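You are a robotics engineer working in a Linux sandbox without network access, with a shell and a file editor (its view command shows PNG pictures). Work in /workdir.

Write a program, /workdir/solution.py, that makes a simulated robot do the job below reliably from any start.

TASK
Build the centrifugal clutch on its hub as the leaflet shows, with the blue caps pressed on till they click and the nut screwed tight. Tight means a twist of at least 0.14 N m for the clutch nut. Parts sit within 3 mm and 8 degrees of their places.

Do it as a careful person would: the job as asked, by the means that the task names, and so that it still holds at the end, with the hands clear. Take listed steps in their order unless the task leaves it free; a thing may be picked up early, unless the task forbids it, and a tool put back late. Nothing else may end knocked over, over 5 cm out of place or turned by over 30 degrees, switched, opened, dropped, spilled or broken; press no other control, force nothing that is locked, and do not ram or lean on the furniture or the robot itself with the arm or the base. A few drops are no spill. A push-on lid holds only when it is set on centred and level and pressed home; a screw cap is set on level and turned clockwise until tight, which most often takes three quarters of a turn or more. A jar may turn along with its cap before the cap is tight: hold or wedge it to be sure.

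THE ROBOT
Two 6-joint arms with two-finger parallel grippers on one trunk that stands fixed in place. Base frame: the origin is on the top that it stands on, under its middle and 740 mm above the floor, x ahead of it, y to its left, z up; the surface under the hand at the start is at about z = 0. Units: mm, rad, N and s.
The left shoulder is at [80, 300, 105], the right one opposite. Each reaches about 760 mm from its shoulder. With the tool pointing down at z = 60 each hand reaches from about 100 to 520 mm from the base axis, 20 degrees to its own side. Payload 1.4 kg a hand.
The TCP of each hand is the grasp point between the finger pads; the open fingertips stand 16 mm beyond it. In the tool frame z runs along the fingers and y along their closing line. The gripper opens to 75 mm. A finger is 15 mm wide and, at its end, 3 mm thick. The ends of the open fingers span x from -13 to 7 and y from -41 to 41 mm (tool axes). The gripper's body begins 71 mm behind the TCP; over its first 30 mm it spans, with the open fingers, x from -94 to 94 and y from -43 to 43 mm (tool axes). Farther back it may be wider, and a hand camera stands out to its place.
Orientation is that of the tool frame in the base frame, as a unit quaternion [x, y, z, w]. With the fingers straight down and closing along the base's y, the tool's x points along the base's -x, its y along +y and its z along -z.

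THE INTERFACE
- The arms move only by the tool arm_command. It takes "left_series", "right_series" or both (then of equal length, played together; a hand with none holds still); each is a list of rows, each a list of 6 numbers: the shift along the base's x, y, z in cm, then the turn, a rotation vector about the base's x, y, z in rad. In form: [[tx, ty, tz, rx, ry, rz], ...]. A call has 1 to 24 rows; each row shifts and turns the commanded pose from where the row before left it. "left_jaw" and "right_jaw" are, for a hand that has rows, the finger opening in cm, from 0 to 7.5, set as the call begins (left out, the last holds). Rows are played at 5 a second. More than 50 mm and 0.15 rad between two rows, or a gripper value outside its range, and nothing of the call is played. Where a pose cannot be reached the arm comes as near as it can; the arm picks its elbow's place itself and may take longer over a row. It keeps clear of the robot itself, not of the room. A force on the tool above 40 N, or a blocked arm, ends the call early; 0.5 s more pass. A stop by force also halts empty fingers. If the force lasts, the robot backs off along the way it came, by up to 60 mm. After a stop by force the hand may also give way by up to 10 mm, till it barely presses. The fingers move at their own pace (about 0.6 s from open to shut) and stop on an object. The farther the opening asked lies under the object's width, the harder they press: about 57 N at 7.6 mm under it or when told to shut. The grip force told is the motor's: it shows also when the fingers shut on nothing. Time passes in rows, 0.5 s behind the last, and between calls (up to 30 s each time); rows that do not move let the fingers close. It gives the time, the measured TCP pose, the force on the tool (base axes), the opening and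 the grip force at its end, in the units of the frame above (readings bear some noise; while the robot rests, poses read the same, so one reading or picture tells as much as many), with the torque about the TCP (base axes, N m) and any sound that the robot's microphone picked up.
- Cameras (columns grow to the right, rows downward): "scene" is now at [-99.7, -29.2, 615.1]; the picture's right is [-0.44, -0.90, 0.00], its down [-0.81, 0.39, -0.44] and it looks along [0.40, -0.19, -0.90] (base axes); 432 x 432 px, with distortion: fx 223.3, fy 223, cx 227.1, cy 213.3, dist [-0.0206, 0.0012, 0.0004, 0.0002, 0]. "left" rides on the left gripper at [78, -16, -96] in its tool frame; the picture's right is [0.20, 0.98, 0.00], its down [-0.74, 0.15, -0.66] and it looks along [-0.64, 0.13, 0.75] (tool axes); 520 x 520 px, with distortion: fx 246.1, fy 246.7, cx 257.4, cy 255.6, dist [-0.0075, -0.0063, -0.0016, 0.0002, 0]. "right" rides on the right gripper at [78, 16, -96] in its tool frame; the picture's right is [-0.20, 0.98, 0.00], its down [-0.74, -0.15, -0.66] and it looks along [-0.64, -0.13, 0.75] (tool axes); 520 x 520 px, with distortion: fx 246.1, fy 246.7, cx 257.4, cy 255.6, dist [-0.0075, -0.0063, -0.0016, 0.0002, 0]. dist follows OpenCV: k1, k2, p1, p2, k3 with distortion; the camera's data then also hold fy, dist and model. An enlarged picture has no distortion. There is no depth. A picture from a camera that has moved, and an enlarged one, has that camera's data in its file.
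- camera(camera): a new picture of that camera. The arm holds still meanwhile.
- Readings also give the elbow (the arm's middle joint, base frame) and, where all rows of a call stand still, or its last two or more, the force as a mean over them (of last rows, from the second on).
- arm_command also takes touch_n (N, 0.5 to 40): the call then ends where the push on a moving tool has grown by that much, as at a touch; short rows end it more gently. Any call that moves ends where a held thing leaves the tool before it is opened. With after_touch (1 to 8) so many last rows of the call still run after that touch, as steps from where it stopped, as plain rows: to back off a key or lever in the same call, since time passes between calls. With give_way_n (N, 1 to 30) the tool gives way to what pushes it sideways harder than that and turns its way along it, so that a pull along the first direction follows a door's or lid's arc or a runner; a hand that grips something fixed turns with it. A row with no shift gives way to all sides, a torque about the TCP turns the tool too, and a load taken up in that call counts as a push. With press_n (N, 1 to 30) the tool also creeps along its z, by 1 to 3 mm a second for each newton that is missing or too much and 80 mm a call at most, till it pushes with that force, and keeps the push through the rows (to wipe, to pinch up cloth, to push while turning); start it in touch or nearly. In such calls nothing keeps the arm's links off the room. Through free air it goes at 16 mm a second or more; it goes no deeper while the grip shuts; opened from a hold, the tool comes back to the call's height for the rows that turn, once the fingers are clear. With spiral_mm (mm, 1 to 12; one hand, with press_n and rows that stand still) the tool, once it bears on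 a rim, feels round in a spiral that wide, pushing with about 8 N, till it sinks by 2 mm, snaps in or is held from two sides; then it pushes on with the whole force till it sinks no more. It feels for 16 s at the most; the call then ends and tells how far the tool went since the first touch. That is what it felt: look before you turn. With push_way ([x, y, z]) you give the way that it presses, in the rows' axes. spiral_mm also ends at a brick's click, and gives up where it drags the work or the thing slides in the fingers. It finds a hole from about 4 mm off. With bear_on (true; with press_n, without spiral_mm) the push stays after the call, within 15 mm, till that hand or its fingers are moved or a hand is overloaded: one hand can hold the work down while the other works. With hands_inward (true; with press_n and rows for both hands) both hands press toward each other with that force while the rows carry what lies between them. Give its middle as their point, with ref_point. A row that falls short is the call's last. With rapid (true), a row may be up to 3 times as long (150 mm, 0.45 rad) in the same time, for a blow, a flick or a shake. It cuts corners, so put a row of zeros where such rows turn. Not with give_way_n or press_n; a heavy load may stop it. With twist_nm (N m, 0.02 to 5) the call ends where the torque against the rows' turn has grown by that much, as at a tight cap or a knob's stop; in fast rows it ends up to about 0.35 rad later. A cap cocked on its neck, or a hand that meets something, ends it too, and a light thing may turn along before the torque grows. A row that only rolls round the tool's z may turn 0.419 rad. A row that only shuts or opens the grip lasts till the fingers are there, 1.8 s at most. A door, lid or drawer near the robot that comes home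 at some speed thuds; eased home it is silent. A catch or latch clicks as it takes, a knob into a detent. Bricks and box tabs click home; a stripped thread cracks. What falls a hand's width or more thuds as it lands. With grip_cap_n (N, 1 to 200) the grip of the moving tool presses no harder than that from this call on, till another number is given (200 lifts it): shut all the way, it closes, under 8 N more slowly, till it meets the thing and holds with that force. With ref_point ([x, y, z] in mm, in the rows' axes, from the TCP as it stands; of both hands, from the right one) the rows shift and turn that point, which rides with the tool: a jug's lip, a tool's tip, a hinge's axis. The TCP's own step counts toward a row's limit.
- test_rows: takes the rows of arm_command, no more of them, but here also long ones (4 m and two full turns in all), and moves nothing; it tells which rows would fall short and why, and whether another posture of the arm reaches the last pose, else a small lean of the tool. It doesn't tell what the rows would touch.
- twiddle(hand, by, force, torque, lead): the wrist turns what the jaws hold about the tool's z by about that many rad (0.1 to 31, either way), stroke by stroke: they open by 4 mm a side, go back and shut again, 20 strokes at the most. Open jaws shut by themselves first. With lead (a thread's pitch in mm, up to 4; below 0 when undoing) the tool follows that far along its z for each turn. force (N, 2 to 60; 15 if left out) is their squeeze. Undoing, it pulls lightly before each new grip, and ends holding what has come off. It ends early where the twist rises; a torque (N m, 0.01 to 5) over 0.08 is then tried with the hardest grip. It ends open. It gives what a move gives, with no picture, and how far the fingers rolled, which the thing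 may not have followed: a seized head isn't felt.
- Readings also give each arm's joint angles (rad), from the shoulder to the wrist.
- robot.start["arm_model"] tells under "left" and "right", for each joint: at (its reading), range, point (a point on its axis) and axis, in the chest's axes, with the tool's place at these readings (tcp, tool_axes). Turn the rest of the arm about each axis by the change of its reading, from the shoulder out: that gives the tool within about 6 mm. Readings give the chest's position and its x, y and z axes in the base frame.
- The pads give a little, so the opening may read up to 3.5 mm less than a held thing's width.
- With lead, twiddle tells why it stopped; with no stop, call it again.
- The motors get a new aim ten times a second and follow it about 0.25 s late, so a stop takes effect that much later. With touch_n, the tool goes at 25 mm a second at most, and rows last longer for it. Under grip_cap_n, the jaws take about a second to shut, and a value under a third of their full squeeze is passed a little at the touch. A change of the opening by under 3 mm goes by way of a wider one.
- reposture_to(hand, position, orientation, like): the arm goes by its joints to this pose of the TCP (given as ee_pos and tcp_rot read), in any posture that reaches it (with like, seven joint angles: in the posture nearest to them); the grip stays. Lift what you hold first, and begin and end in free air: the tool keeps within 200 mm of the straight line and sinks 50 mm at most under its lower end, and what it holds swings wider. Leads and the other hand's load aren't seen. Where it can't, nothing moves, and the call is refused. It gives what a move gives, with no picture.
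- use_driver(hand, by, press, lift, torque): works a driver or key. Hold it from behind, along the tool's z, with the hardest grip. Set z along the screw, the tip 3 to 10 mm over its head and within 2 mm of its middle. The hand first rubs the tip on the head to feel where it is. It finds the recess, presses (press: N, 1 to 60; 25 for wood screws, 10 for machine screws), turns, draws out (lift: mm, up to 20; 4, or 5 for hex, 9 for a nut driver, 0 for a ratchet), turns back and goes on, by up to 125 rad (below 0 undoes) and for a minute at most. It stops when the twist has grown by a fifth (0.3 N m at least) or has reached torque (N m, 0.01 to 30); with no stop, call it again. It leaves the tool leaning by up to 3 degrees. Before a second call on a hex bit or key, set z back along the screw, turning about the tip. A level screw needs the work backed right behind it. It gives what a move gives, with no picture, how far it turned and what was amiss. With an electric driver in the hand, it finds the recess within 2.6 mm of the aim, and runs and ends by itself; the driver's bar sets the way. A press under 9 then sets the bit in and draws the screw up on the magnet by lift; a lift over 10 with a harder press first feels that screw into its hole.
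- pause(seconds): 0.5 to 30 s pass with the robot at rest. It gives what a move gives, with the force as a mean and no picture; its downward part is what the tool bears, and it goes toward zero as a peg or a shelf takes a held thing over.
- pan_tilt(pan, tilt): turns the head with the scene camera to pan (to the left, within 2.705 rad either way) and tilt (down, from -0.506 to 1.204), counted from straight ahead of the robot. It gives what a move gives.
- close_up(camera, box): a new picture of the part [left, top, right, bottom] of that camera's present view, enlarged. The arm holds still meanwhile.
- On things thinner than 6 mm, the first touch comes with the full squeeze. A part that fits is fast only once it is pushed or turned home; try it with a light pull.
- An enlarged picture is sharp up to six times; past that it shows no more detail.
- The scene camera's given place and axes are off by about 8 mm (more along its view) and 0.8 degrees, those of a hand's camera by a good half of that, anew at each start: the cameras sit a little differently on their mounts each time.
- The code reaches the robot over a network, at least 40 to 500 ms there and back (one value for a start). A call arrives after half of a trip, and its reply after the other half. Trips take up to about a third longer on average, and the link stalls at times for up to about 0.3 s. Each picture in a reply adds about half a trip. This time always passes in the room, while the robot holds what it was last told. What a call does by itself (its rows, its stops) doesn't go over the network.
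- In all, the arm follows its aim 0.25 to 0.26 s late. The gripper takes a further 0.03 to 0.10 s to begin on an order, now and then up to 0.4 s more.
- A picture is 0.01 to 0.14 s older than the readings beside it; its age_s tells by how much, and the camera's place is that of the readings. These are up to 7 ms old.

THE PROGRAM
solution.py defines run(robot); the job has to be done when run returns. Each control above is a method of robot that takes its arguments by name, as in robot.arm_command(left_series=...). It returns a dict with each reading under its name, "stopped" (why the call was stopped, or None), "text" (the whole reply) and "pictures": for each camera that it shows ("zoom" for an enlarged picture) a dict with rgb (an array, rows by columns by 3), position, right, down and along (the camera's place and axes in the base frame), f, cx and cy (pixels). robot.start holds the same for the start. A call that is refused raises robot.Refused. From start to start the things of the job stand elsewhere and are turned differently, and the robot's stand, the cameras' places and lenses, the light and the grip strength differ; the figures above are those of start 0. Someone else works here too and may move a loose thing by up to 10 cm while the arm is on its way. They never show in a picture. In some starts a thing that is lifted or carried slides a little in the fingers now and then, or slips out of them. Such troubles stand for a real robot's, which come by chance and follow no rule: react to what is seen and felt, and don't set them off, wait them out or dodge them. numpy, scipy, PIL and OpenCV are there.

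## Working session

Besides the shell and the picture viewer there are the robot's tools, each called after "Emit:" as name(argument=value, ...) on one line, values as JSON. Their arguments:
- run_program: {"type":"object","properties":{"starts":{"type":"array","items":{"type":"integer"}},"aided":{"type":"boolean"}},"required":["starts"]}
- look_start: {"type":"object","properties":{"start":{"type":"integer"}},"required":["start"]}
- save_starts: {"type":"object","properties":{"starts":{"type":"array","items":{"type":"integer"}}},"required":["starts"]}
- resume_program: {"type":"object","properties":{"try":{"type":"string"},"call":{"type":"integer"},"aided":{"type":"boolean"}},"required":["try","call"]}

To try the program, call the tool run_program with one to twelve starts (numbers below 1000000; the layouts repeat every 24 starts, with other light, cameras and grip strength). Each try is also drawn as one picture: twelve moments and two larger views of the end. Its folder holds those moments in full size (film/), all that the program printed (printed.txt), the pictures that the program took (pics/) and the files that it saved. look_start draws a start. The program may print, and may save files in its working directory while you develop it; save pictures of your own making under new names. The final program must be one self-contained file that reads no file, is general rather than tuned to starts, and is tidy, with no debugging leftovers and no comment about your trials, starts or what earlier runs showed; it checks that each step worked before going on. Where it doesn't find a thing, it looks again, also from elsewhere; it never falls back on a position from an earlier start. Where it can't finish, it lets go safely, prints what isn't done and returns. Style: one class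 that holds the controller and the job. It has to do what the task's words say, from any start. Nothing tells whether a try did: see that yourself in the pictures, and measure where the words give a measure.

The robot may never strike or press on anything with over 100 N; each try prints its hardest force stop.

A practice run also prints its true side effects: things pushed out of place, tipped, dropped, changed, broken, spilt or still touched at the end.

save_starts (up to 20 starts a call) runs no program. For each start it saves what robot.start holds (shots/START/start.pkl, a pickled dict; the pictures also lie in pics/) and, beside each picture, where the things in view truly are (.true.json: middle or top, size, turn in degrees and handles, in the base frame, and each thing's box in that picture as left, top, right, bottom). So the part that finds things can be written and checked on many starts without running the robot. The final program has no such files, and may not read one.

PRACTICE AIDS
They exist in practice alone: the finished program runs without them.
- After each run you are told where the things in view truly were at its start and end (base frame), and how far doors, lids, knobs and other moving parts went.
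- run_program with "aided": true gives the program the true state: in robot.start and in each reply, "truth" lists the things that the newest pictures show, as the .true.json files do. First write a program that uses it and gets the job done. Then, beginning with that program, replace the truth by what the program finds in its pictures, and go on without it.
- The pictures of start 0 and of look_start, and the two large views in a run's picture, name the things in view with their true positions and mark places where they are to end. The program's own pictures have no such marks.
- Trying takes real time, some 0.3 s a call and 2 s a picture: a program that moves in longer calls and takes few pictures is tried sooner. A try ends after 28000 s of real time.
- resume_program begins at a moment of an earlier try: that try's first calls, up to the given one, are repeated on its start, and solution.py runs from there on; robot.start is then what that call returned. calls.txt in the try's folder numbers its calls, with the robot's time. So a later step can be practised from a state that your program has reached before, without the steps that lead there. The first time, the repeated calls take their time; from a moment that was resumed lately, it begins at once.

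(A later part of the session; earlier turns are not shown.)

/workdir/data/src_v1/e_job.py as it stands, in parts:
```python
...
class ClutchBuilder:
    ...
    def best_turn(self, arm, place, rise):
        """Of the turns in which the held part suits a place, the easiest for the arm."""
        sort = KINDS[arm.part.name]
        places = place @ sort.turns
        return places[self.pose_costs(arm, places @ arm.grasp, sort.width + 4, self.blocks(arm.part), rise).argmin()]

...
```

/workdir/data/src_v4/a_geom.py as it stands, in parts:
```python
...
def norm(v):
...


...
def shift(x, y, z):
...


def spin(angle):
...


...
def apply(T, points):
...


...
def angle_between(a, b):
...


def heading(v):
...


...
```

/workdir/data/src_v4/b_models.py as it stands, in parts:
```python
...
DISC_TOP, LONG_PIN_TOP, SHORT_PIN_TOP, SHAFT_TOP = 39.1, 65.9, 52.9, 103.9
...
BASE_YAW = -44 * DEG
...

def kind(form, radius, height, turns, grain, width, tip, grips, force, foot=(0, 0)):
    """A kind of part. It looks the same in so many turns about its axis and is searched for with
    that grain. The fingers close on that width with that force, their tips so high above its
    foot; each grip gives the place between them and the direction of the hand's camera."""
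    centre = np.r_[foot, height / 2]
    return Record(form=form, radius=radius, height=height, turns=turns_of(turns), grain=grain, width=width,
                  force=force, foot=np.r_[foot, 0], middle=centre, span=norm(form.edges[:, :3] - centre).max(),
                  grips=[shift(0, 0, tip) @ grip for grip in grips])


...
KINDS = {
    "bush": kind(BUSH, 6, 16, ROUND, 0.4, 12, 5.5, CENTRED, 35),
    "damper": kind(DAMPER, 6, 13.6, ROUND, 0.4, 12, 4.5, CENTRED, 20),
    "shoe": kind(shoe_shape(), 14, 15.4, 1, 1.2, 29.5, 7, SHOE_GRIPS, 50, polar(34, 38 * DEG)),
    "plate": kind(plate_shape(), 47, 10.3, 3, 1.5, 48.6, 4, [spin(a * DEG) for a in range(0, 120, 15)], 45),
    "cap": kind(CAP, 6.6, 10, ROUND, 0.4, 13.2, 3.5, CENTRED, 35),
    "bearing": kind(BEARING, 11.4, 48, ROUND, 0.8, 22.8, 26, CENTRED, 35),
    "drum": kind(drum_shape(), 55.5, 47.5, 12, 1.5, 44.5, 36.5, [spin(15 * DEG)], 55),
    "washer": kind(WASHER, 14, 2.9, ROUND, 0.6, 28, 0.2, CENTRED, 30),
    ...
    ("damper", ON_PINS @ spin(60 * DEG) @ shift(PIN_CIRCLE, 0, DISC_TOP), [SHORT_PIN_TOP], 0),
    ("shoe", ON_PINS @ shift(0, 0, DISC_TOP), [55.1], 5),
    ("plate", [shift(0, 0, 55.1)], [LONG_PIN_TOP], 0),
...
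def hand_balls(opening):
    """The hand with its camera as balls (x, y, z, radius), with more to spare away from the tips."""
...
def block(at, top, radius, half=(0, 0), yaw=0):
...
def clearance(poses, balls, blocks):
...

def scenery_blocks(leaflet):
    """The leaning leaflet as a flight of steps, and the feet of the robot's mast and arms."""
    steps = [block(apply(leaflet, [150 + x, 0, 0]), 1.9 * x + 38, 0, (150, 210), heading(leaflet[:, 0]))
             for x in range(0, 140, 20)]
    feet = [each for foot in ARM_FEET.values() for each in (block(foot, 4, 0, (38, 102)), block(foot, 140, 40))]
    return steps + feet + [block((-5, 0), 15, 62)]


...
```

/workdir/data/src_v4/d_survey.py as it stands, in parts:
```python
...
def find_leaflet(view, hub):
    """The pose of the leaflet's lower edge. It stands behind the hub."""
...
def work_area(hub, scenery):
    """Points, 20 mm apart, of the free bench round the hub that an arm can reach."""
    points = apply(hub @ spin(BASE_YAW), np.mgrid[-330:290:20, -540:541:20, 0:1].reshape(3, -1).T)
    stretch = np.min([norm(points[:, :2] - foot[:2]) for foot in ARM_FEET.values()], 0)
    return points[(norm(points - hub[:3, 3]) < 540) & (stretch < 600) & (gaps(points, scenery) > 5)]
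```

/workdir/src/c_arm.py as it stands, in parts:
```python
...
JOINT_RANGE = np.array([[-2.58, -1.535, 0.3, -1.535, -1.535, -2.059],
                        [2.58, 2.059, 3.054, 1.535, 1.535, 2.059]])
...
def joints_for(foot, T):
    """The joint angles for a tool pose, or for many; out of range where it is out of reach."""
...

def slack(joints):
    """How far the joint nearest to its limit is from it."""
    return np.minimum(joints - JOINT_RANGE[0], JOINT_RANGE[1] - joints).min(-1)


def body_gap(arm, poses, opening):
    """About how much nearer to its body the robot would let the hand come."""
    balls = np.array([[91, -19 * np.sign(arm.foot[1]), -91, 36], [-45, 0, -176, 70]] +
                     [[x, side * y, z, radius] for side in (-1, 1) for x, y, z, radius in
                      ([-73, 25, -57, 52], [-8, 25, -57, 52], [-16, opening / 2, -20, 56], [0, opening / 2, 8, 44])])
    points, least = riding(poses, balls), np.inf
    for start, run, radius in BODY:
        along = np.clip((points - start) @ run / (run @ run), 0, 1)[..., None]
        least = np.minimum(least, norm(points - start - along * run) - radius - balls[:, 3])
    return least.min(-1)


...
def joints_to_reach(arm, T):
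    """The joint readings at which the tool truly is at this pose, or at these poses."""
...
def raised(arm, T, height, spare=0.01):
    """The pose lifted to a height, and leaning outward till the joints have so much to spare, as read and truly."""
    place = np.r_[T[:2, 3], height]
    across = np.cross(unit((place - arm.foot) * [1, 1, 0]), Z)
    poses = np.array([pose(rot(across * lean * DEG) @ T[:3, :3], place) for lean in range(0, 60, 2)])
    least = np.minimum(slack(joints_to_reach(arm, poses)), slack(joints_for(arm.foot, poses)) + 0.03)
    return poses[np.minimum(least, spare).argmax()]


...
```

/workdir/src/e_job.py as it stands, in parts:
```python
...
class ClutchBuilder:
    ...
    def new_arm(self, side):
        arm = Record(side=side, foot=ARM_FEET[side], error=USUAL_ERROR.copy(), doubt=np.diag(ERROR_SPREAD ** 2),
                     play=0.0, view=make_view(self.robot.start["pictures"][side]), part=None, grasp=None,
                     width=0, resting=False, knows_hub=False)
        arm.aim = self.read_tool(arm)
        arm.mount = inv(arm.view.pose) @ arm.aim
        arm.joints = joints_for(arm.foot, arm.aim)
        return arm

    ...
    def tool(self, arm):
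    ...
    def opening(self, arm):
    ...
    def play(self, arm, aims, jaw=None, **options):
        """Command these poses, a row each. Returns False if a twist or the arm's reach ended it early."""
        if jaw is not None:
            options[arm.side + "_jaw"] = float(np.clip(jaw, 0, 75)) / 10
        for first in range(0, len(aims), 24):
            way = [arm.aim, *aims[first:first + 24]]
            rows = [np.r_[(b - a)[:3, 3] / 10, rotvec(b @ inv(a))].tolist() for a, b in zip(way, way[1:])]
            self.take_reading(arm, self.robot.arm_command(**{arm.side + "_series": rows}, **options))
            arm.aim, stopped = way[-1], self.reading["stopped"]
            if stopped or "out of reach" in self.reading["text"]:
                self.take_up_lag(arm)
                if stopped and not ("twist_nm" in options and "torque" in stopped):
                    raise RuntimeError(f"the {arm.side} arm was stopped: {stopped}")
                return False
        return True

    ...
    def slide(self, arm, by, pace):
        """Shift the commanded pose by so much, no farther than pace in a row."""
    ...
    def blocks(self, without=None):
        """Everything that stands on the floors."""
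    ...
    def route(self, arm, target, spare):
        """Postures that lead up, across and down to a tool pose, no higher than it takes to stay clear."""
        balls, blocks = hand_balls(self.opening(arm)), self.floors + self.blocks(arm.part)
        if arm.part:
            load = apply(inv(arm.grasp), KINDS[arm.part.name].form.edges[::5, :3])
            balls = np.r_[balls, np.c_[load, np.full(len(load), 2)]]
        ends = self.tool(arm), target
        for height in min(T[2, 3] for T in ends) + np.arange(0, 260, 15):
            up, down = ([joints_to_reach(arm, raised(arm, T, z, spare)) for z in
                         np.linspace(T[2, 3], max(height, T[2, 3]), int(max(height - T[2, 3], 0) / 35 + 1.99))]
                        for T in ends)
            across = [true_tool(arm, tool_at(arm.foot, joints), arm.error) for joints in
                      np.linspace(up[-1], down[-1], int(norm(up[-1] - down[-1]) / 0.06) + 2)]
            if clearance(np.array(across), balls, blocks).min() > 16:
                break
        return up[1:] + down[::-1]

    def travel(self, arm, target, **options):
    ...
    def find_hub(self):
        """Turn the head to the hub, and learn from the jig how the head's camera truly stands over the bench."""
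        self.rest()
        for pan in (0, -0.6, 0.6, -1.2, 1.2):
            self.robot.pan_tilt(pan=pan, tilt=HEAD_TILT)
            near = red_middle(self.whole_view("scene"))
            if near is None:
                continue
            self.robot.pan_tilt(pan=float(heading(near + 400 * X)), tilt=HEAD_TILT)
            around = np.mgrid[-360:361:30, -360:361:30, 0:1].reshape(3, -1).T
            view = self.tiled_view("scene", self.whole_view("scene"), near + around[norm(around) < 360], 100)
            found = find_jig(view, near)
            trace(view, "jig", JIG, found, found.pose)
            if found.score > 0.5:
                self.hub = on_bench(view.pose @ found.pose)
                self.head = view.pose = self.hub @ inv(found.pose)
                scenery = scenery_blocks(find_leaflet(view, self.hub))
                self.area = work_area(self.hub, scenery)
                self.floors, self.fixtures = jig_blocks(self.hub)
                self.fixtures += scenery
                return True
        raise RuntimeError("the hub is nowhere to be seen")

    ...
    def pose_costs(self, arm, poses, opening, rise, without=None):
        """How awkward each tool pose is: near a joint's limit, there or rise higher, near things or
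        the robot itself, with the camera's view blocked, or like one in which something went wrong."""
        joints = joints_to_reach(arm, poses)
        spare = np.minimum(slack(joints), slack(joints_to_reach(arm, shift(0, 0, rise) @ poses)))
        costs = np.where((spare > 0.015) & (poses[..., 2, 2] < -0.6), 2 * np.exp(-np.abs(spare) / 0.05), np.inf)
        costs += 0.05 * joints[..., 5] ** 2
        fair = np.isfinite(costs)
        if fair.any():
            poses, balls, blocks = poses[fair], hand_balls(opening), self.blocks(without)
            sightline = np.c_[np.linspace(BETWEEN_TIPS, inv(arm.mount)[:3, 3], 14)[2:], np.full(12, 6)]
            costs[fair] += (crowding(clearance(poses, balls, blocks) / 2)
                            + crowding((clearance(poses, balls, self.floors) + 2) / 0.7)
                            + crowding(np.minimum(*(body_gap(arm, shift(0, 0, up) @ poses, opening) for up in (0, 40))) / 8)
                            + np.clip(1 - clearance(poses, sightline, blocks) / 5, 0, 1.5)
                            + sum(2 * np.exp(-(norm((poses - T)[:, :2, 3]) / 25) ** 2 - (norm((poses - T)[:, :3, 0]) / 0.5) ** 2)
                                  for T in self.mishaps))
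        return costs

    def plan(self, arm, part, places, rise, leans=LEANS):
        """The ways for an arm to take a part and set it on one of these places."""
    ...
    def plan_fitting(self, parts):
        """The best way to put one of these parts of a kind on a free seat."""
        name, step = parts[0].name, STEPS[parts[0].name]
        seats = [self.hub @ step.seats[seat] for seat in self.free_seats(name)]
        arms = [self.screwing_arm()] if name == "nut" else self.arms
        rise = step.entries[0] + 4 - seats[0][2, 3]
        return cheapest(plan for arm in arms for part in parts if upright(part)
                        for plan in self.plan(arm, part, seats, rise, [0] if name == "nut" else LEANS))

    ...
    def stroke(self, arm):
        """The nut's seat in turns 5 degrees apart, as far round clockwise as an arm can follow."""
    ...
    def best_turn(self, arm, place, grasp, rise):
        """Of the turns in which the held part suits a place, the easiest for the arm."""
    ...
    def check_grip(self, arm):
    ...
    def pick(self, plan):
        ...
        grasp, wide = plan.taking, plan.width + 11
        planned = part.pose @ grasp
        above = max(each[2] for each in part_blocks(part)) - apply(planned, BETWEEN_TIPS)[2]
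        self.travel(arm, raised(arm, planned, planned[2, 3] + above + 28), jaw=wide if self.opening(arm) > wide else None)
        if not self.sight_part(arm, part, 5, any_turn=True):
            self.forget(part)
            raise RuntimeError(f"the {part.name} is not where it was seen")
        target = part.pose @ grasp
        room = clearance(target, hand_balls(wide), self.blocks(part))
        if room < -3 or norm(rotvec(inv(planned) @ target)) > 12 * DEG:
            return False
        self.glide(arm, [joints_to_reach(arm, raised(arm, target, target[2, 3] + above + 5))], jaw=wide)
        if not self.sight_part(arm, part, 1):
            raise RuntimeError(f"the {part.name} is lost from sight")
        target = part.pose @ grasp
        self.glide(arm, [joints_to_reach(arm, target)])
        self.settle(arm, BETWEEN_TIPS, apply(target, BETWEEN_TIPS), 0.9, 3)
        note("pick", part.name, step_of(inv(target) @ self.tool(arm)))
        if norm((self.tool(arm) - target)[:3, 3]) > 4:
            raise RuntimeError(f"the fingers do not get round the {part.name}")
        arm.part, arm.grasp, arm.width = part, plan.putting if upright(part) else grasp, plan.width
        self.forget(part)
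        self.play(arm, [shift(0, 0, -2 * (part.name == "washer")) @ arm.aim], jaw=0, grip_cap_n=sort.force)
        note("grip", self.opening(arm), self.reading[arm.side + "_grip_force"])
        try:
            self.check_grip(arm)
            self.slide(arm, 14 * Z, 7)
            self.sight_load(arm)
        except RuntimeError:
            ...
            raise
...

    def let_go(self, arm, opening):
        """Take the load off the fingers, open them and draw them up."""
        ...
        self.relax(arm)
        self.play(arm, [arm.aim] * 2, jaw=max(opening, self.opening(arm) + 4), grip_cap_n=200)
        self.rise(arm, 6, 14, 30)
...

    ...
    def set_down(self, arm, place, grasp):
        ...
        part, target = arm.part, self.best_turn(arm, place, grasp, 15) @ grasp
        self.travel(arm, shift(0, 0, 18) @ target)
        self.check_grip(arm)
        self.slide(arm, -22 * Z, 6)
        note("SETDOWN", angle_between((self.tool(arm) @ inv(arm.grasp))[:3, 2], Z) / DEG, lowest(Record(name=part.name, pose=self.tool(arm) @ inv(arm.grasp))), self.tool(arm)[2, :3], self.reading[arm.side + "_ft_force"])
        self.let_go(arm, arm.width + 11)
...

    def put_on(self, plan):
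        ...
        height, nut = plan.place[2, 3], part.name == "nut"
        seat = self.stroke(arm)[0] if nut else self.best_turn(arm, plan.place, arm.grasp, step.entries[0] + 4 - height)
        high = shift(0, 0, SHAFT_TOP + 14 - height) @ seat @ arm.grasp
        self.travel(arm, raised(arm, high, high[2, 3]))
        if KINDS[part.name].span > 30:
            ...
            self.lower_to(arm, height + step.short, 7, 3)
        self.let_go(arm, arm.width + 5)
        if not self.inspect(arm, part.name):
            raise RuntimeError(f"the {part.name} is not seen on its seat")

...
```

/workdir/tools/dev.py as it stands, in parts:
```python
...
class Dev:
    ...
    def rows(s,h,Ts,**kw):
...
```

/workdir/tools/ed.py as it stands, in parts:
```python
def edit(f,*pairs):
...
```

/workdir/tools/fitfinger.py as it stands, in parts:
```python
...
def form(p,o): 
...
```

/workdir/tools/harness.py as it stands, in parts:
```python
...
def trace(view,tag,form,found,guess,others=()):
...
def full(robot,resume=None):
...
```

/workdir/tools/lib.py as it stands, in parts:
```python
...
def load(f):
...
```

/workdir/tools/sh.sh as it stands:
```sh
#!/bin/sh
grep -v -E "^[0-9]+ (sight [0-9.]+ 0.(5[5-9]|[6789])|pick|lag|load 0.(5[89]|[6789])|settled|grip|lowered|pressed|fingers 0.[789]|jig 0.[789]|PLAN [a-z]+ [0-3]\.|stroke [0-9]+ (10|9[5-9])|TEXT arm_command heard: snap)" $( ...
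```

View /workdir/view/m.png

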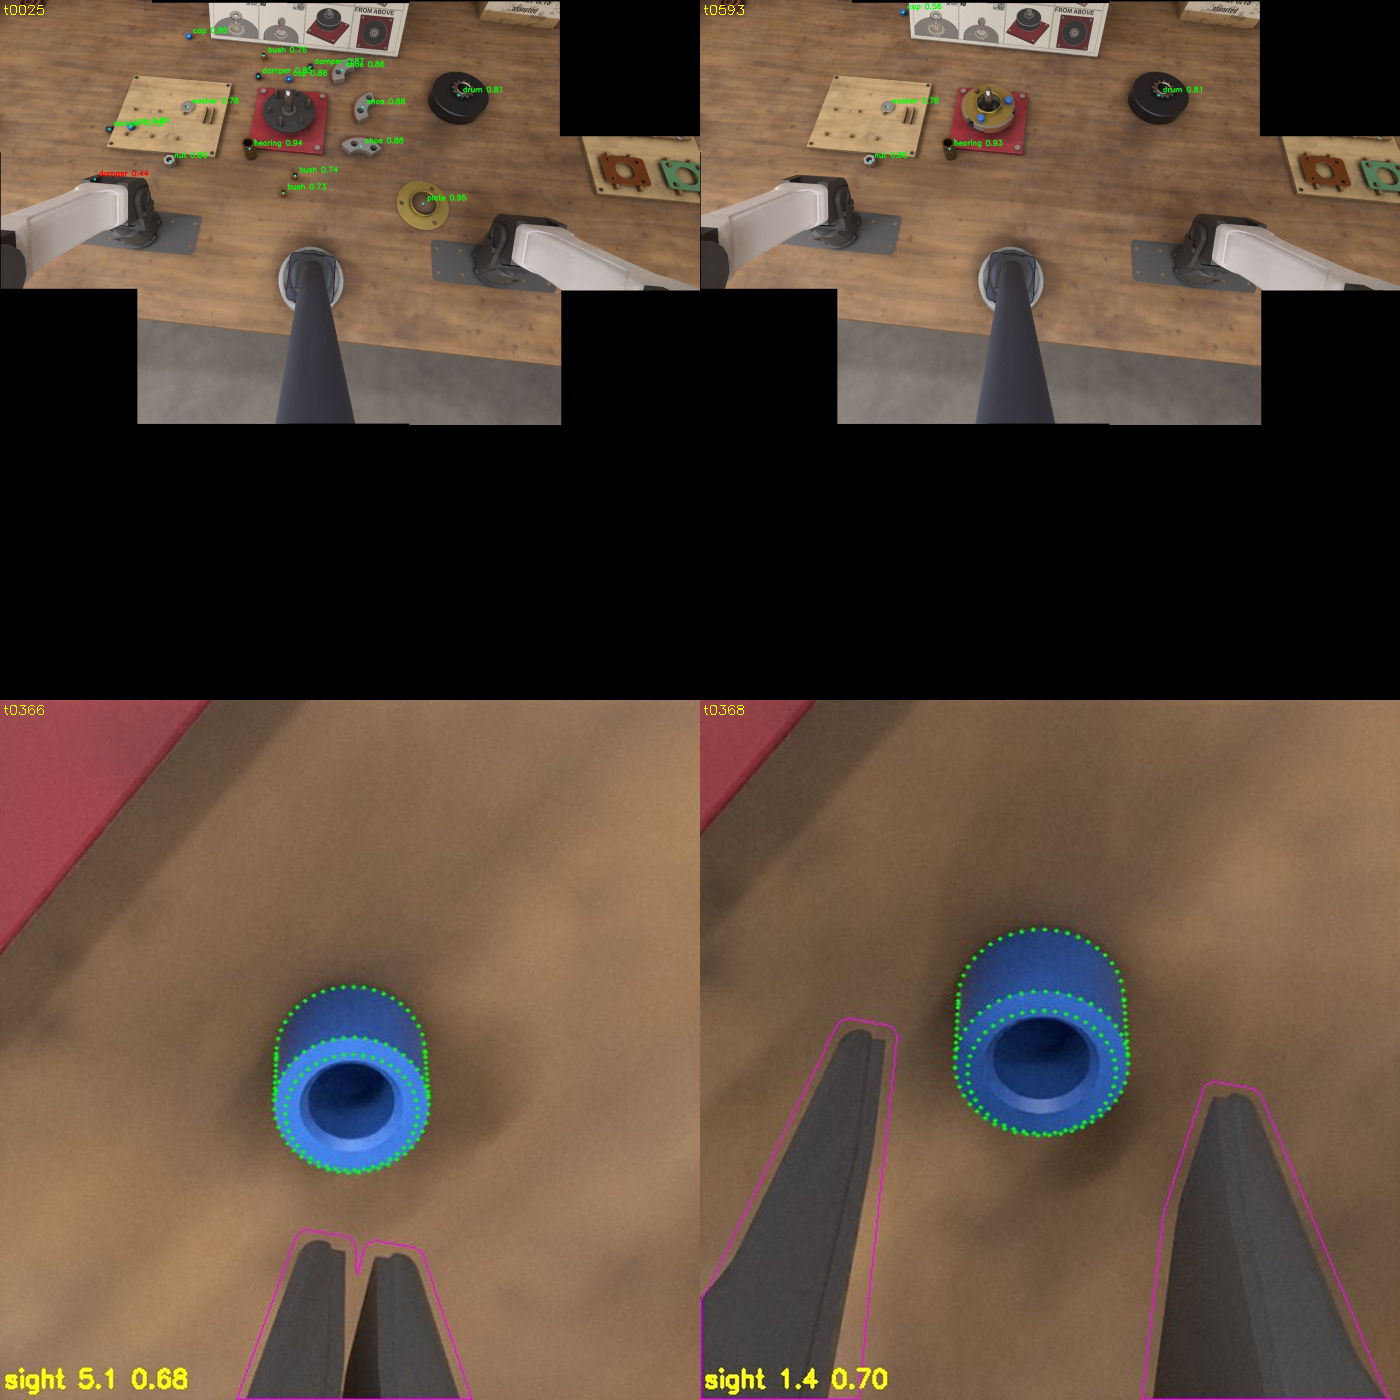

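```bash
cd /workdir; cat > tools/lg.py <<'E'
"""lg.py run first last : readings of the logged calls"""
import sys,pickle,glob; sys.path.insert(0,'/workdir/tools')
from lib import *
np.set_printoptions(precision=2,suppress=True,linewidth=200)
def calls(run):
    f=open(sorted(glob.glob('/workdir/runs/'+run+'*'))[-1]+'/log.pkl','rb')
    while True:
        try: yield pickle.load(f)
        except EOFError: return
if __name__=='__main__':
  for c,kw,r in calls(sys.argv[1]):
    if int(sys.argv[2])<=c<=int(sys.argv[3]):
        s='left' if 'left_series' in kw else 'right'; rows=np.array(kw[s+'_series'])
        print(c,s[0],len(rows),(rows.sum(0)[:3]*10).round(1),kw.get(s+'_jaw',''),'->',r[s+'_ee_pos'],np.delete(r[s+'_joint angles'],2),r[s+'_ft_force'],r[s+'_torque'],r[s+'_opening'])
E
echo 108; awk '$1>=649 && $1<=704' runs/046_start108/trace.txt | cut -c1-130 | grep -v lag | head -40; echo 99;  python3 tools/lg.py 046_start99 505 515; echo 101; awk '$1>=250 && $1<=259' runs/046_start101/trace.txt | cut -c1-100; python3 tools/lg.py 046_start101 254 263; echo 102; awk '$1>=408 && $1<=419' runs/046_start102/trace.txt | cut -c1-100; python3 tools/lg.py 046_start102 406 420; echo 107;  awk '$1>=186 && $1<=194' runs/046_start107/trace.txt | cut -c1-100; python3 tools/lg.py 046_start107 186 194
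```

```text
108
651 sight 5.4 0.67 1.00 [2.5 -0.0 -0.6 0.1 -0.0 0.4]
653 sight 2.1 0.62 0.98 [0.1 -0.5 0.4 0.1 0.0 -0.1]
657 pick drum [0.3 -0.4 -0.1 -0.1 0.4 0.1]
658 grip 42.20 57.00
660 load 0.61 0.95 [-0.4 0.3 -0.4 0.2 0.2 -0.3]
662 load 0.63 0.95 [1.7 0.4 -0.2 0.4 -1.3 -0.1]
663 sight 1.5 0.93 0.14 [0.5 2.1 1.2 0.0 0.5 0.1]
665 load 0.62 0.95 [-0.0 -0.0 0.0 0.0 0.0 -0.0]
666 sight 0.8 0.95 0.15 [0.6 1.3 0.1 0.1 0.4 0.2]
668 load 0.63 0.95 [0.0 0.0 0.0 -0.0 -0.0 0.0]
669 sight 0.5 0.91 0.16 [0.2 0.1 -0.1 0.1 0.4 0.1]
671 load 0.62 0.95 [0.0 0.0 0.0 -0.0 0.0 -0.1]
672 sight 0.4 0.89 0.16 [0.0 0.1 -0.2 0.0 0.3 0.1]
678 settled [19.0 2.2 0.1 -0.7 -8.6 -1.7]
679 lowered 85.40 90.71 [1.3 -5.6 4.5] 42.20
680 lowered 85.40 90.74 [1.2 -4.6 6.5] 42.20
681 lowered 85.40 90.75 [1.7 -3.9 7.3] 42.20
684 load 0.63 0.95 [2.4 0.6 0.1 0.7 -3.1 -0.1]
685 sight 1.3 0.83 0.11 [1.0 -0.8 0.5 0.0 0.0 -0.1]
687 load 0.63 0.95 [-0.0 -0.0 0.0 0.0 0.0 0.1]
688 sight 0.7 0.81 0.11 [0.6 -0.1 0.4 0.2 0.1 -0.1]
690 load 0.64 0.95 [-0.0 -0.0 -0.0 0.0 0.0 0.1]
691 sight 0.4 0.77 0.11 [0.1 -0.1 0.2 0.2 0.1 -0.0]
697 settled [7.1 -18.1 -0.8 -5.9 -4.8 1.2]
698 lowered 85.40 90.13 [-1.8 1.0 5.2] 42.20
699 lowered 85.40 89.86 [-4.8 -1.9 3.2] 42.20
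700 lowered 85.40 76.83 [1.5 2.1 -5.1] 42.20
703 load 0.59 0.95 [-0.3 -0.1 0.3 -0.1 0.5 0.2]
704 sight 1.2 0.83 0.06 [-1.0 -0.5 0.6 0.2 0.1 0.1]
704 TROUBLE the right hand does not find the hub
99
505 r 3 [  0.1  -0.4 -15.9]  -> [453.0, -171.9, 52.4] [ 0.29  0.23  1.93  0.41  1.49 -0.12] [-0.1, 0.2, 1.6] [-0.04, 0.0, -0.07] 56.0
506 r 1 [-0.8 -1.5 -0.7]  -> [452.8, -172.4, 52.4] [ 0.29  0.23  1.93  0.4   1.48 -0.13] [0.7, 1.6, 1.6] [-0.03, 0.07, -0.03] 56.0
507 r 1 [-0.6 -1.2 -0.7]  -> [452.9, -172.8, 52.3] [ 0.29  0.23  1.93  0.39  1.48 -0.13] [0.4, 1.0, 0.4] [-0.05, 0.01, -0.02] 56.0
508 r 1 [-0.7 -0.8 -0.7]  -> [452.8, -172.8, 52.1] [ 0.29  0.22  1.94  0.39  1.48 -0.13] [2.0, 0.7, 5.2] [0.01, 0.13, -0.03] 56.0
509 r 1 [0. 0. 0.] 0.0 -> [453.5, -174.2, 52.2] [ 0.28  0.22  1.94  0.39  1.47 -0.13] [1.1, 1.2, 1.6] [-0.26, -0.05, -0.1] 42.3
510 r 4 [ 0.  0. 14.]  -> [448.0, -176.3, 53.0] [ 0.28  0.22  1.93  0.43  1.47 -0.14] [0.5, 0.9, -2.8] [0.03, -0.2, 0.02] 42.3
512 r 15 [-142.8  346.1  111.1]  -> [337.1, 131.8, 156.9] [ 0.99  0.79  0.61  1.27  1.43 -0.43] [3.7, -7.5, -1.9] [-0.02, 0.03, 0.06] 42.3
513 r 2 [ 30.2 -37.6 -17.6]  -> [339.1, 127.9, 153.3] [ 0.99  0.79  0.63  1.27  1.44 -0.43] [2.7, 3.9, 3.3] [0.04, 0.09, -0.02] 42.3
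514 r 15 [-144.1 -154.9  -82.3]  -> [187.1, -35.2, 59.8] [ 1.09 -0.17  2.28  0.53  1.48 -0.13] [-0.7, 0.0, -3.7] [-0.04, 0.03, 0.02] 42.3
515 r 5 [  0.   0. -22.]  -> [191.7, -25.8, 55.0] [ 1.09 -0.17  2.32  0.43  1.48 -0.13] [-0.5, -1.0, 6.2] [-0.21, -0.07, -0.04] 42.3
101
254 settled [-1.0 -0.0 -1.3 0.0 -0.2 -0.4]
255 lowered 51.10 51.92 [1.5 -4.9 1.1] 28.60
256 lowered 51.10 47.93 [-2.4 2.6 -2.3] 28.60
257 lowered 44.10 43.55 [3.4 -4.5 3.0] 28.60
259 TEXT arm_command stopped in row 1 (left hand): the force on the tool passed its limit at 46 N (t
259 lag [-0.9 4.2 0.2 -0.6 -0.8 -1.1]
259 TROUBLE the left arm was stopped: stopped in row 1 (left hand): the force on the tool passed its
254 l 1 [0.6 0.5 0.2]  -> [344.3, -49.8, 80.6] [ 0.94  0.75  0.96  1.39  1.47 -1.34] [-5.6, 7.2, -4.0] [-0.07, -0.07, 0.06] 28.6
255 l 4 [  0.    0.  -12.1]  -> [344.6, -50.2, 76.1] [ 0.94  0.74  1.    1.36  1.46 -1.34] [1.5, -4.9, 1.1] [0.12, -0.01, 0.01] 28.6
256 l 13 [0. 0. 0.]  -> [344.9, -51.0, 72.0] [ 0.94  0.73  1.02  1.33  1.46 -1.34] [-2.4, 2.6, -2.3] [-0.06, 0.04, -0.02] 28.6
257 l 3 [ 0.  0. -8.]  -> [345.3, -51.1, 67.6] [ 0.94  0.73  1.04  1.31  1.46 -1.34] [3.4, -4.5, 3.0] [0.12, 0.35, -0.01] 28.6
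258 l 1 [-1.  -2.9  6.3]  -> [344.3, -52.0, 67.9] [ 0.94  0.72  1.05  1.3   1.45 -1.34] [3.0, -3.1, -0.4] [0.98, 1.09, 0.15] 28.6
259 l 2 [0. 0. 0.] 3.45 -> [347.9, -54.5, 67.6] [ 0.94  0.74  1.03  1.31  1.44 -1.32] [2.9, -1.2, 1.2] [1.07, 1.41, 0.02] 37.7
260 l 1 [-0. -0.  0.]  -> [347.9, -54.6, 67.8] [ 0.94  0.74  1.03  1.31  1.44 -1.32] [3.4, -4.0, 1.6] [1.14, 1.32, 0.1] 37.7
261 l 2 [0. 0. 0.] 4.17 -> [349.0, -55.5, 68.0] [ 0.93  0.74  1.03  1.3   1.44 -1.32] [6.6, -8.5, 4.2] [2.64, 2.68, 0.27] 40.3
262 l 5 [ 0.6 -1.1 30.4]  -> [349.0, -55.3, 97.6] [ 0.93  0.75  0.89  1.42  1.44 -1.32] [2.9, -4.6, 0.3] [-0.06, 0.04, 0.01] 41.7
263 l 24 [ -9.6 354.8 426.3]  -> [340.9, 297.7, 522.6] [ 0.02 -0.59  1.52  0.43  1.59 -0.02] [0.0, -0.1, -0.7] [0.02, -0.01, 0.0] 41.7
102
408 load 0.94 0.63 [-2.5 -0.1 4.7 -0.1 2.5 -0.0]
409 lag [-5.4 -10.9 6.9 0.7 1.8 -0.3]
410 sight 1.5 0.89 0.22 [0.6 0.2 -0.3 0.3 0.2 0.2]
412 load 0.91 0.63 [-0.0 -0.0 0.0 0.0 0.0 -0.0]
413 sight 0.5 0.90 0.21 [-0.3 -0.1 0.3 0.2 0.1 0.0]
415 load 0.91 0.63 [0.0 0.0 0.0 0.0 0.0 -0.0]
416 sight 0.4 0.90 0.21 [0.1 -0.3 0.1 0.1 0.0 -0.0]
418 load 0.89 0.63 [-0.0 0.0 -0.0 0.0 -0.0 -0.0]
419 sight 0.4 0.90 0.21 [-0.2 0.5 -0.0 0.1 0.1 0.1]
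419 TROUBLE the right arm cannot hold the bearing level over its seat
406 r 1 [0. 0. 0.] 0.0 -> [467.7, -18.5, 36.2] [0.6  1.03 0.62 1.31 1.57 0.06] [1.8, 1.1, 0.6] [0.0, 0.0, -0.02] 21.8
407 r 4 [ 0.  0. 14.]  -> [466.7, -19.8, 46.4] [0.6  1.05 0.54 1.38 1.57 0.06] [-6.0, -4.2, -2.5] [0.01, -0.01, 0.01] 21.8
409 r 23 [-185.4  -98.5   68.1]  -> [280.3, -117.9, 117.6] [ 0.52 -0.52  2.43  0.68  1.51  2.03] [0.2, 0.1, 0.1] [-0.01, 0.03, -0.01] 21.8
411 r 5 [6.9 3.1 1.4]  -> [287.2, -115.7, 115.1] [ 0.53 -0.48  2.42  0.66  1.54  2.05] [0.8, -1.8, -1.1] [0.01, -0.03, 0.03] 21.8
414 r 5 [-0.1 -0.3  0.2]  -> [286.5, -115.9, 115.3] [ 0.53 -0.49  2.42  0.67  1.54  2.05] [0.4, -0.2, -1.4] [0.02, -0.02, 0.04] 21.8
417 r 5 [ 0.2 -0.2 -0. ]  -> [285.7, -116.9, 115.5] [ 0.53 -0.5   2.42  0.67  1.54  2.05] [-0.4, 0.1, -1.2] [0.02, 0.01, 0.01] 21.8
420 r 24 [-131.6  149.4  -39.6]  -> [158.8, 35.1, 83.1] [1.27 0.3  1.62 1.03 1.55 0.04] [1.1, 4.5, 0.7] [-0.05, 0.04, -0.05] 21.8
107
186 sight 2.5 0.67 1.00 [0.3 -0.0 0.7 -0.2 0.0 -0.0]
186 INSPECT damper [-0.1 0.2 0.7] 0.22
186 CK t=290 clock 301.80
186 PLAN damper 1.84 1.84
187 lag [0.5 -0.2 -2.4 -0.1 -0.7 0.1]
188 sight 5.2 0.86 1.00 [-2.8 -1.1 -0.1 -0.1 0.3 0.0]
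190 sight 1.6 0.82 1.00 [-0.2 0.6 0.2 -0.0 0.2 -0.0]
194 pick damper [-0.3 -0.9 -5.1 1.2 0.4 0.2]
194 TROUBLE the fingers do not get round the damper
187 l 12 [-99.  185.5 -29.1]  -> [201.7, 295.4, 60.6] [-0.16 -0.17  2.28  1.19  1.51  0.41] [-0.9, -0.6, 0.1] [0.03, 0.02, 0.0] 16.5
189 l 3 [ -2.4  -0.1 -25.5] 2.3 -> [199.1, 294.8, 35.7] [-0.17 -0.13  2.36  1.08  1.5   0.4 ] [1.3, -1.2, -0.2] [0.03, 0.04, -0.02] 22.4
191 l 3 [ -0.1   0.6 -13.9]  -> [200.5, 295.2, 27.3] [-0.17 -0.1   2.37  1.04  1.5   0.4 ] [0.2, 0.4, 7.0] [0.06, -0.21, 0.03] 22.4
192 l 1 [-1.   0.8 -4. ]  -> [200.7, 295.7, 27.0] [-0.17 -0.1   2.38  1.04  1.5   0.39] [2.2, 0.9, 10.6] [0.0, -0.11, 0.05] 22.4
193 l 1 [-1.1  0.4 -4. ]  -> [200.7, 295.6, 26.5] [-0.18 -0.1   2.38  1.04  1.49  0.39] [3.1, 1.9, 15.1] [0.01, -0.19, 0.03] 22.4
194 l 1 [-1.1  0.6 -4. ]  -> [200.7, 295.8, 26.2] [-0.18 -0.1   2.38  1.04  1.49  0.38] [3.9, 2.3, 20.1] [-0.03, -0.25, 0.05] 22.4
```

```bash
cd /workdir; python3 tools/lg.py 046_start108 659 679 | cut -c1-150; python3 - <<'E'
import sys,glob,re; sys.path.insert(0,'tools')
from lg import *
for d in sorted(glob.glob('runs/046_*')):
    L={c:(kw,r) for c,kw,r in calls(d[5:])}
    for l in open(d+'/trace.txt'):
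        w=l.split()
        if w[1:3]==['lowered','44.10']:
            c=int(w[0]); kw,r=L[c]; s='left' if 'left_series' in kw else 'right'
            print(d[-6:],c,w[3],'J3 %.2f'%r[s+'_joint angles'][3],'tq',[round(norm(np.array(L[k][1][s+'_torque'])),2).item() for k in range(c-1,c+4) if k in L],'lean %.0f'%(angle_between(Rotation.from_quat(r[s+'_tcp_rot']).as_matrix()[:,2],-Z)/DEG))
E
```

```text
659 r 4 [ 0.  0. 14.]  -> [364.4, -332.6, 50.6] [-0.12  0.01  2.12  0.65  1.54 -0.03] [-2.3, 0.1, -3.2] [0.0, -0.08, -0.01] 42.2
661 r 20 [-65.7 396.6 108.1]  -> [311.6, 50.1, 151.7] [ 0.91  0.54  1.02  1.3   1.34 -0.57] [1.0, -3.4, -4.6] [0.02, -0.01, 0.0] 42.2
664 r 5 [-2.7 15.2 -7. ]  -> [307.1, 49.4, 143.0] [ 0.92  0.48  1.16  1.2   1.33 -0.57] [2.1, -1.8, -1.7] [-0.15, 0.03, -0.01] 42.2
667 r 5 [-0.   1.   0.1]  -> [306.9, 49.6, 142.9] [ 0.92  0.48  1.16  1.2   1.33 -0.57] [1.3, -4.1, -1.2] [-0.08, 0.0, 0.0] 42.2
670 r 5 [ 0.3  0.3 -0. ]  -> [306.8, 49.6, 142.9] [ 0.92  0.48  1.15  1.2   1.33 -0.57] [-0.6, -6.7, -4.2] [-0.04, -0.1, -0.04] 42.2
673 r 1 [1.6 4.  1.3]  -> [306.9, 50.2, 143.1] [ 0.92  0.5   1.11  1.23  1.33 -0.56] [-0.7, -7.7, -3.8] [-0.02, -0.02, 0.04] 42.2
674 r 1 [1.9 4.  1.1]  -> [307.2, 51.0, 143.4] [ 0.92  0.53  1.07  1.27  1.33 -0.56] [-4.8, -12.6, -8.2] [-0.13, -0.04, 0.01] 42.2
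675 r 1 [2.1 4.  0.8]  -> [307.4, 51.5, 143.7] [ 0.92  0.55  1.04  1.29  1.33 -0.56] [-1.9, -8.2, -5.7] [-0.09, -0.02, 0.07] 42.2
676 r 1 [2.2 4.  0.6]  -> [307.9, 51.9, 143.4] [ 0.92  0.57  1.    1.32  1.33 -0.56] [-6.6, -13.6, -7.3] [-0.2, -0.07, 0.0] 42.2
677 r 1 [2.2 4.  0.7]  -> [308.1, 53.0, 144.0] [ 0.92  0.6   0.96  1.36  1.34 -0.56] [-5.6, -12.7, -6.8] [-0.18, -0.03, 0.0] 42.2
678 r 1 [2.4 4.  0.2]  -> [308.4, 54.5, 144.3] [ 0.92  0.62  0.91  1.39  1.34 -0.55] [-5.6, -12.7, -6.4] [-0.24, 0.08, 0.11] 42.2
679 r 5 [  0.    0.  -17.7]  -> [308.0, 54.0, 143.0] [ 0.92  0.57  1.    1.32  1.34 -0.55] [1.3, -5.6, 4.5] [-0.31, 0.04, 0.03] 42.2
art100 214 39.65 J3 2.00 tq [0.04, 0.05, 0.07, 0.25, 0.05] lean 10
art100 239 40.35 J3 2.08 tq [0.03, 0.08, 0.05, 0.1, 0.03] lean 11
art100 305 41.64 J3 1.86 tq [0.08, 0.34, 0.2, 1.16, 0.05] lean 9
art101 204 41.34 J3 1.26 tq [0.02, 0.14, 0.07, 0.1, 0.04] lean 8
art101 227 42.08 J3 1.37 tq [0.05, 0.05, 0.05, 0.13, 0.03] lean 9
art101 257 43.55 J3 1.04 tq [0.07, 0.37, 1.47, 1.77, 1.75] lean 7
art102 202 42.29 J3 0.86 tq [0.03, 0.11, 0.46, 0.14, 0.06] lean 12
art102 235 42.94 J3 2.00 tq [0.06, 0.13, 0.05, 0.1, 0.01] lean 9
art102 258 43.51 J3 1.76 tq [0.07, 0.25, 0.06, 0.08, 0.05] lean 7
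art104 209 42.86 J3 1.82 tq [0.07, 0.05, 0.05, 0.06, 0.04] lean 6
art104 234 43.59 J3 1.53 tq [0.05, 0.24, 0.07, 0.08, 0.04] lean 6
art104 273 41.25 J3 1.60 tq [0.08, 0.14, 0.13, 0.07, 0.06] lean 5
art105 236 42.79 J3 1.76 tq [0.08, 0.11, 0.09, 0.17, 0.05] lean 6
art105 263 41.94 J3 1.51 tq [0.05, 0.21, 0.09, 1.54, 0.04] lean 7
art105 291 40.82 J3 1.32 tq [0.05, 0.17, 0.27, 0.13, 0.04] lean 9
art107 266 43.80 J3 1.72 tq [0.05, 0.13, 0.04, 0.09, 0.04] lean 6
art107 292 44.86 J3 1.72 tq [0.05, 0.18, 0.09, 0.1, 0.08] lean 7
art107 321 42.49 J3 0.95 tq [0.06, 0.13, 0.04, 0.05, 0.02] lean 10
art108 277 43.21 J3 1.82 tq [0.12, 0.04, 0.05, 0.09, 0.08] lean 17
art108 306 43.44 J3 1.94 tq [0.08, 0.17, 0.01, 0.15, 0.01] lean 15
art108 356 41.42 J3 1.70 tq [0.04, 0.87, 0.4, 0.06, 0.02] lean 8
tart96 231 44.80 J3 1.78 tq [0.05, 0.15, 0.1, 0.07, 0.04] lean 8
tart96 284 42.37 J3 2.02 tq [0.02, 0.26, 0.05, 0.51, 0.04] lean 8
tart96 329 44.60 J3 1.81 tq [0.12, 0.27, 0.05, 0.07, 0.04] lean 9
tart99 264 41.89 J3 2.05 tq [0.05, 0.06, 0.05, 0.06, 0.03] lean 10
tart99 289 43.33 J3 1.85 tq [0.04, 0.43, 0.1, 0.13, 0.05] lean 8
tart99 324 43.34 J3 2.04 tq [0.05, 0.13, 0.04, 0.1, 0.04] lean 9
```

```bash
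cd /workdir; python3 - <<'E'
import sys; sys.path.insert(0,'tools')
from ed import edit
edit('src/c_arm.py',
('def slack(','def body_gap('),'''def slack(joints):
    """How far each joint is from its nearer limit."""
    return np.minimum(joints - JOINT_RANGE[0], JOINT_RANGE[1] - joints)


''',
'''till the joints have so much to spare, as read and truly."""''','''till elbow and wrist have so much to spare."""''',
"    return poses[np.minimum(least, spare).argmax()]","    return poses[np.minimum(least[:, 2:4].min(1), spare).argmax()]")
edit('src/b_models.py',
"grips, force, foot=(0, 0)):","grips, force, foot=(0, 0), sag=0):",
'''    foot; each grip gives the place between them and the direction of the hand's camera."""''',
'''    foot; each grip gives the place between them and the direction of the hand's camera. The arm
    may sag by so much under its weight."""''',
"force=force, foot=","force=force, sag=sag, foot=",
"[spin(15 * DEG)], 55),","[spin(15 * DEG)], 55, sag=18),",
"[55.1], 5),","[55.1], 8.5),",
('def scenery_blocks(','    steps = '),'''def scenery_blocks(leaflet, hub):
    """The leaning leaflet as a flight of steps, whatever stands at the back of the bench, and the robot's feet."""
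    back = block(apply(hub @ spin(BASE_YAW), 515 * X), 115, 0, (200, 900), heading(hub[:, 0]) + BASE_YAW)
''',
"return steps + feet + [block(","return steps + feet + [back, block(")
edit('src/d_survey.py',"np.mgrid[-330:290:20,","np.mgrid[-332:310:20,")
edit('src/e_job.py',
"scenery_blocks(find_leaflet(view, self.hub))","scenery_blocks(find_leaflet(view, self.hub), self.hub)",
"width=0, resting=False","width=0, shut=False, resting=False",
'''            options[arm.side + "_jaw"] = float(np.clip(jaw, 0, 75)) / 10''','''            options[arm.side + "_jaw"], arm.shut = float(np.clip(jaw, 0, 75)) / 10, jaw == 0''',
'''            load = apply(inv(arm.grasp), KINDS[arm.part.name].form.edges[::5, :3])
            balls = np.r_[balls, np.c_[load, np.full(len(load), 2)]]''','''            sort = KINDS[arm.part.name]
            load = apply(inv(arm.grasp), sort.form.edges[::5, :3])
            balls = np.r_[balls, np.c_[load, np.full(len(load), 2 + sort.sag)]]''',
'''slack(joints_to_reach(arm, shift(0, 0, rise) @ poses)))
''','''slack(joints_to_reach(arm, shift(0, 0, rise) @ poses))).min(-1)
        truly = slack(joints_for(arm.foot, shift(0, 0, rise) @ poses)).min(-1)
''',
"        costs += 0.05 * joints[..., 5] ** 2\n","        costs += 0.05 * joints[..., 5] ** 2 + np.clip(3 - 3 * joints[..., 2], 0, 2) + np.clip(-30 * truly, 0, 3)\n",
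'''near a joint's limit, there or rise higher, near things or
        the robot itself,''','''stretched out, near a joint's limit there or rise higher, near things or
        the robot itself,''',
"rise = step.entries[0] + 4 - seats[0][2, 3]","rise = step.entries[0] + 4 + KINDS[name].sag - seats[0][2, 3]",
'''        room = clearance(target, hand_balls(wide), self.blocks(part))
        if room < -3 or''','''        room = min(clearance(target, hand_balls(wide), self.blocks(part)), clearance(target, hand_balls(wide), self.floors[1:]) - 1)
        if room < -3 or''',
"            self.slide(arm, 14 * Z, 7)","            self.slide(arm, (14 + sort.sag / 2) * Z, 7)",
'''        self.play(arm, [arm.aim] * 2, jaw=max(opening, self.opening(arm) + 4), grip_cap_n=200)''','''        if arm.shut:
            self.play(arm, [arm.aim] * 2, jaw=max(opening, self.opening(arm) + 4), grip_cap_n=200)''',
'''        seat = self.stroke(arm)[0] if nut else self.best_turn(arm, plan.place, arm.grasp, step.entries[0] + 4 - height)
        high = shift(0, 0, SHAFT_TOP + 14 - height) @ seat @ arm.grasp
''','''        lift = KINDS[part.name].sag - height
        seat = self.stroke(arm)[0] if nut else self.best_turn(arm, plan.place, arm.grasp, step.entries[0] + 4 + lift)
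        high = shift(0, 0, SHAFT_TOP + 14 + lift) @ seat @ arm.grasp
''',
"        self.let_go(arm, arm.width + 5)\n",'''        self.let_go(arm, arm.width + (3 if part.name == "shoe" else 5))  # inside a shoe, a finger is near the shaft\n''',
'''        self.travel(arm, shift(0, 0, 18) @ target)
        self.check_grip(arm)
        self.slide(arm, -22 * Z, 6)
''','''        sag = KINDS[part.name].sag
        self.travel(arm, shift(0, 0, 18 + sag) @ target)
        self.check_grip(arm)
        self.slide(arm, (target[2, 3] - self.tool(arm)[2, 3] - 4 - sag / 2) * Z, 6)
''')
E
tools/sh.sh 046_start100 | cut -c1-230 | grep -v "SURVEY [0-9]* $" | head -50; tools/v.sh 046_start100 1 1100 $(grep -m1 SURVEY runs/046_start100/trace.txt | cut -d' ' -f1)
```

```text
14 jig 0.51 0.95 [0.0 0.0 0.0 0.0 0.0 0.0]
31 SURVEY 14 cap 0.64 bearing 0.63 damper 0.62 shoe 0.61 shoe 0.60 cap 0.60 cap 0.58 damper 0.58 ~bush 0.56T ~bush 0.55T
56:bush[-0.1 0.7 0.9] 78:bush[-0.5 -0.3 1.1] 109:bush[-0.2 0.1 1.2] 133:damper[-0.2 0.2 0.5] 156:damper[0.2 0.2 0.6] 
164 close damper 0.86 0 -> 0.88 0 0.88 1.00 1.00 0.00
164 SURVEY 9 damper 0.88h cap 0.64 bearing 0.63 shoe 0.61 shoe 0.60 cap 0.60 cap 0.58 ~bush 0.56T ~bush 0.55T
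174 load 0.57 0.55 [0.9 -0.2 3.5 0.1 1.6 0.0]
178 load 0.54 0.52 [-0.5 0.1 -0.4 -0.1 0.0 -0.0]
190:damper[-0.2 -0.0 0.3] 219:shoe[0.2 0.6 -0.4] 244:shoe[-0.8 -0.3 -0.4] 
244 PLAN shoe 13.74 11.51
257 SETDOWN 0.67 2.56 [0.0 -0.0 -1.0] [-0.4 0.0 6.8]
310:shoe[0.3 -0.4 -0.2] 
329 SURVEY 5 cap 0.63 bearing 0.62 cap 0.60 cap 0.57
336 SURVEY 5 cap 0.63 bearing 0.62 cap 0.60 cap 0.57
343 SURVEY 5 cap 0.63 bearing 0.62 cap 0.60 cap 0.57
349 SURVEY 5 cap 0.63 bearing 0.62 cap 0.60 cap 0.57
356 SURVEY 5 cap 0.63 bearing 0.62 cap 0.60 cap 0.57
360 SURVEY 5 cap 0.63 bearing 0.62 cap 0.60 cap 0.57
366 SURVEY 5 cap 0.63 bearing 0.62 cap 0.60 cap 0.57
373 SURVEY 5 cap 0.63 bearing 0.62 cap 0.60 cap 0.57
380 SURVEY 5 cap 0.63 bearing 0.62 cap 0.60 cap 0.57
386 SURVEY 5 cap 0.63 bearing 0.62 cap 0.60 cap 0.57
390 SURVEY 5 cap 0.63 bearing 0.62 cap 0.60 cap 0.57
397 SURVEY 5 cap 0.63 bearing 0.62 cap 0.60 cap 0.57
401 SURVEY 5 cap 0.63 bearing 0.62 cap 0.60 cap 0.57
408 SURVEY 5 cap 0.63 bearing 0.62 cap 0.60 cap 0.57
415 SURVEY 5 cap 0.63 bearing 0.62 cap 0.60 cap 0.57
421 SURVEY 5 cap 0.63 bearing 0.62 cap 0.60 cap 0.57
428 SURVEY 5 cap 0.63 bearing 0.62 cap 0.60 cap 0.57
435 SURVEY 5 cap 0.63 bearing 0.62 cap 0.60 cap 0.57
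442 SURVEY 5 cap 0.63 bearing 0.62 cap 0.60 cap 0.57
449 SURVEY 5 cap 0.63 bearing 0.62 cap 0.60 cap 0.57
455 SURVEY 5 cap 0.63 bearing 0.62 cap 0.60 cap 0.57
461 SURVEY 5 cap 0.63 bearing 0.62 cap 0.60 cap 0.57
461 TROUBLE no plate is to be seen
482 SURVEY 6 cap 0.65 bearing 0.63 cap 0.60 cap 0.57 nut 0.43T
489 SURVEY 6 cap 0.65 bearing 0.63 cap 0.60 cap 0.57 nut 0.43T
495 SURVEY 6 cap 0.65 bearing 0.63 cap 0.60 cap 0.57 nut 0.43T
501 SURVEY 6 cap 0.65 bearing 0.63 cap 0.60 cap 0.57 nut 0.43T
504 SURVEY 6 cap 0.65 bearing 0.63 cap 0.60 cap 0.57 nut 0.43T
511 SURVEY 6 cap 0.65 bearing 0.63 cap 0.60 cap 0.57 nut 0.43T
517 SURVEY 6 cap 0.65 bearing 0.63 cap 0.60 cap 0.57 nut 0.43T
523 SURVEY 6 cap 0.65 bearing 0.63 cap 0.60 cap 0.57 nut 0.43T
525 TEXT arm_command right hand out of reach, approached as far as the arm can: row 1 (row 1: the arm would meet the robot's body; short by 12.0 mm and 0.017 rad)
526 TEXT arm_command right hand out of reach, approached as far as the arm can: row 1 (row 1: the arm would meet the robot's body; short by 37.0 mm and 0.07 rad)
527 TEXT arm_command right hand out of reach, approached as far as the arm can: row 1 (row 1: the arm would meet the robot's body; short by 39.0 mm and 0.087 rad)
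527 TROUBLE the right arm does not reach its goal
548 SURVEY 6 cap 0.65 bearing 0.62 cap 0.59 cap 0.57 nut 0.43T
555 SURVEY 6 cap 0.65 bearing 0.62 cap 0.59 cap 0.57 nut 0.43T
563 SURVEY 6 cap 0.65 bearing 0.62 cap 0.59 cap 0.57 nut 0.43T
569 SURVEY 6 cap 0.65 bearing 0.62 cap 0.59 cap 0.57 nut 0.43T
```

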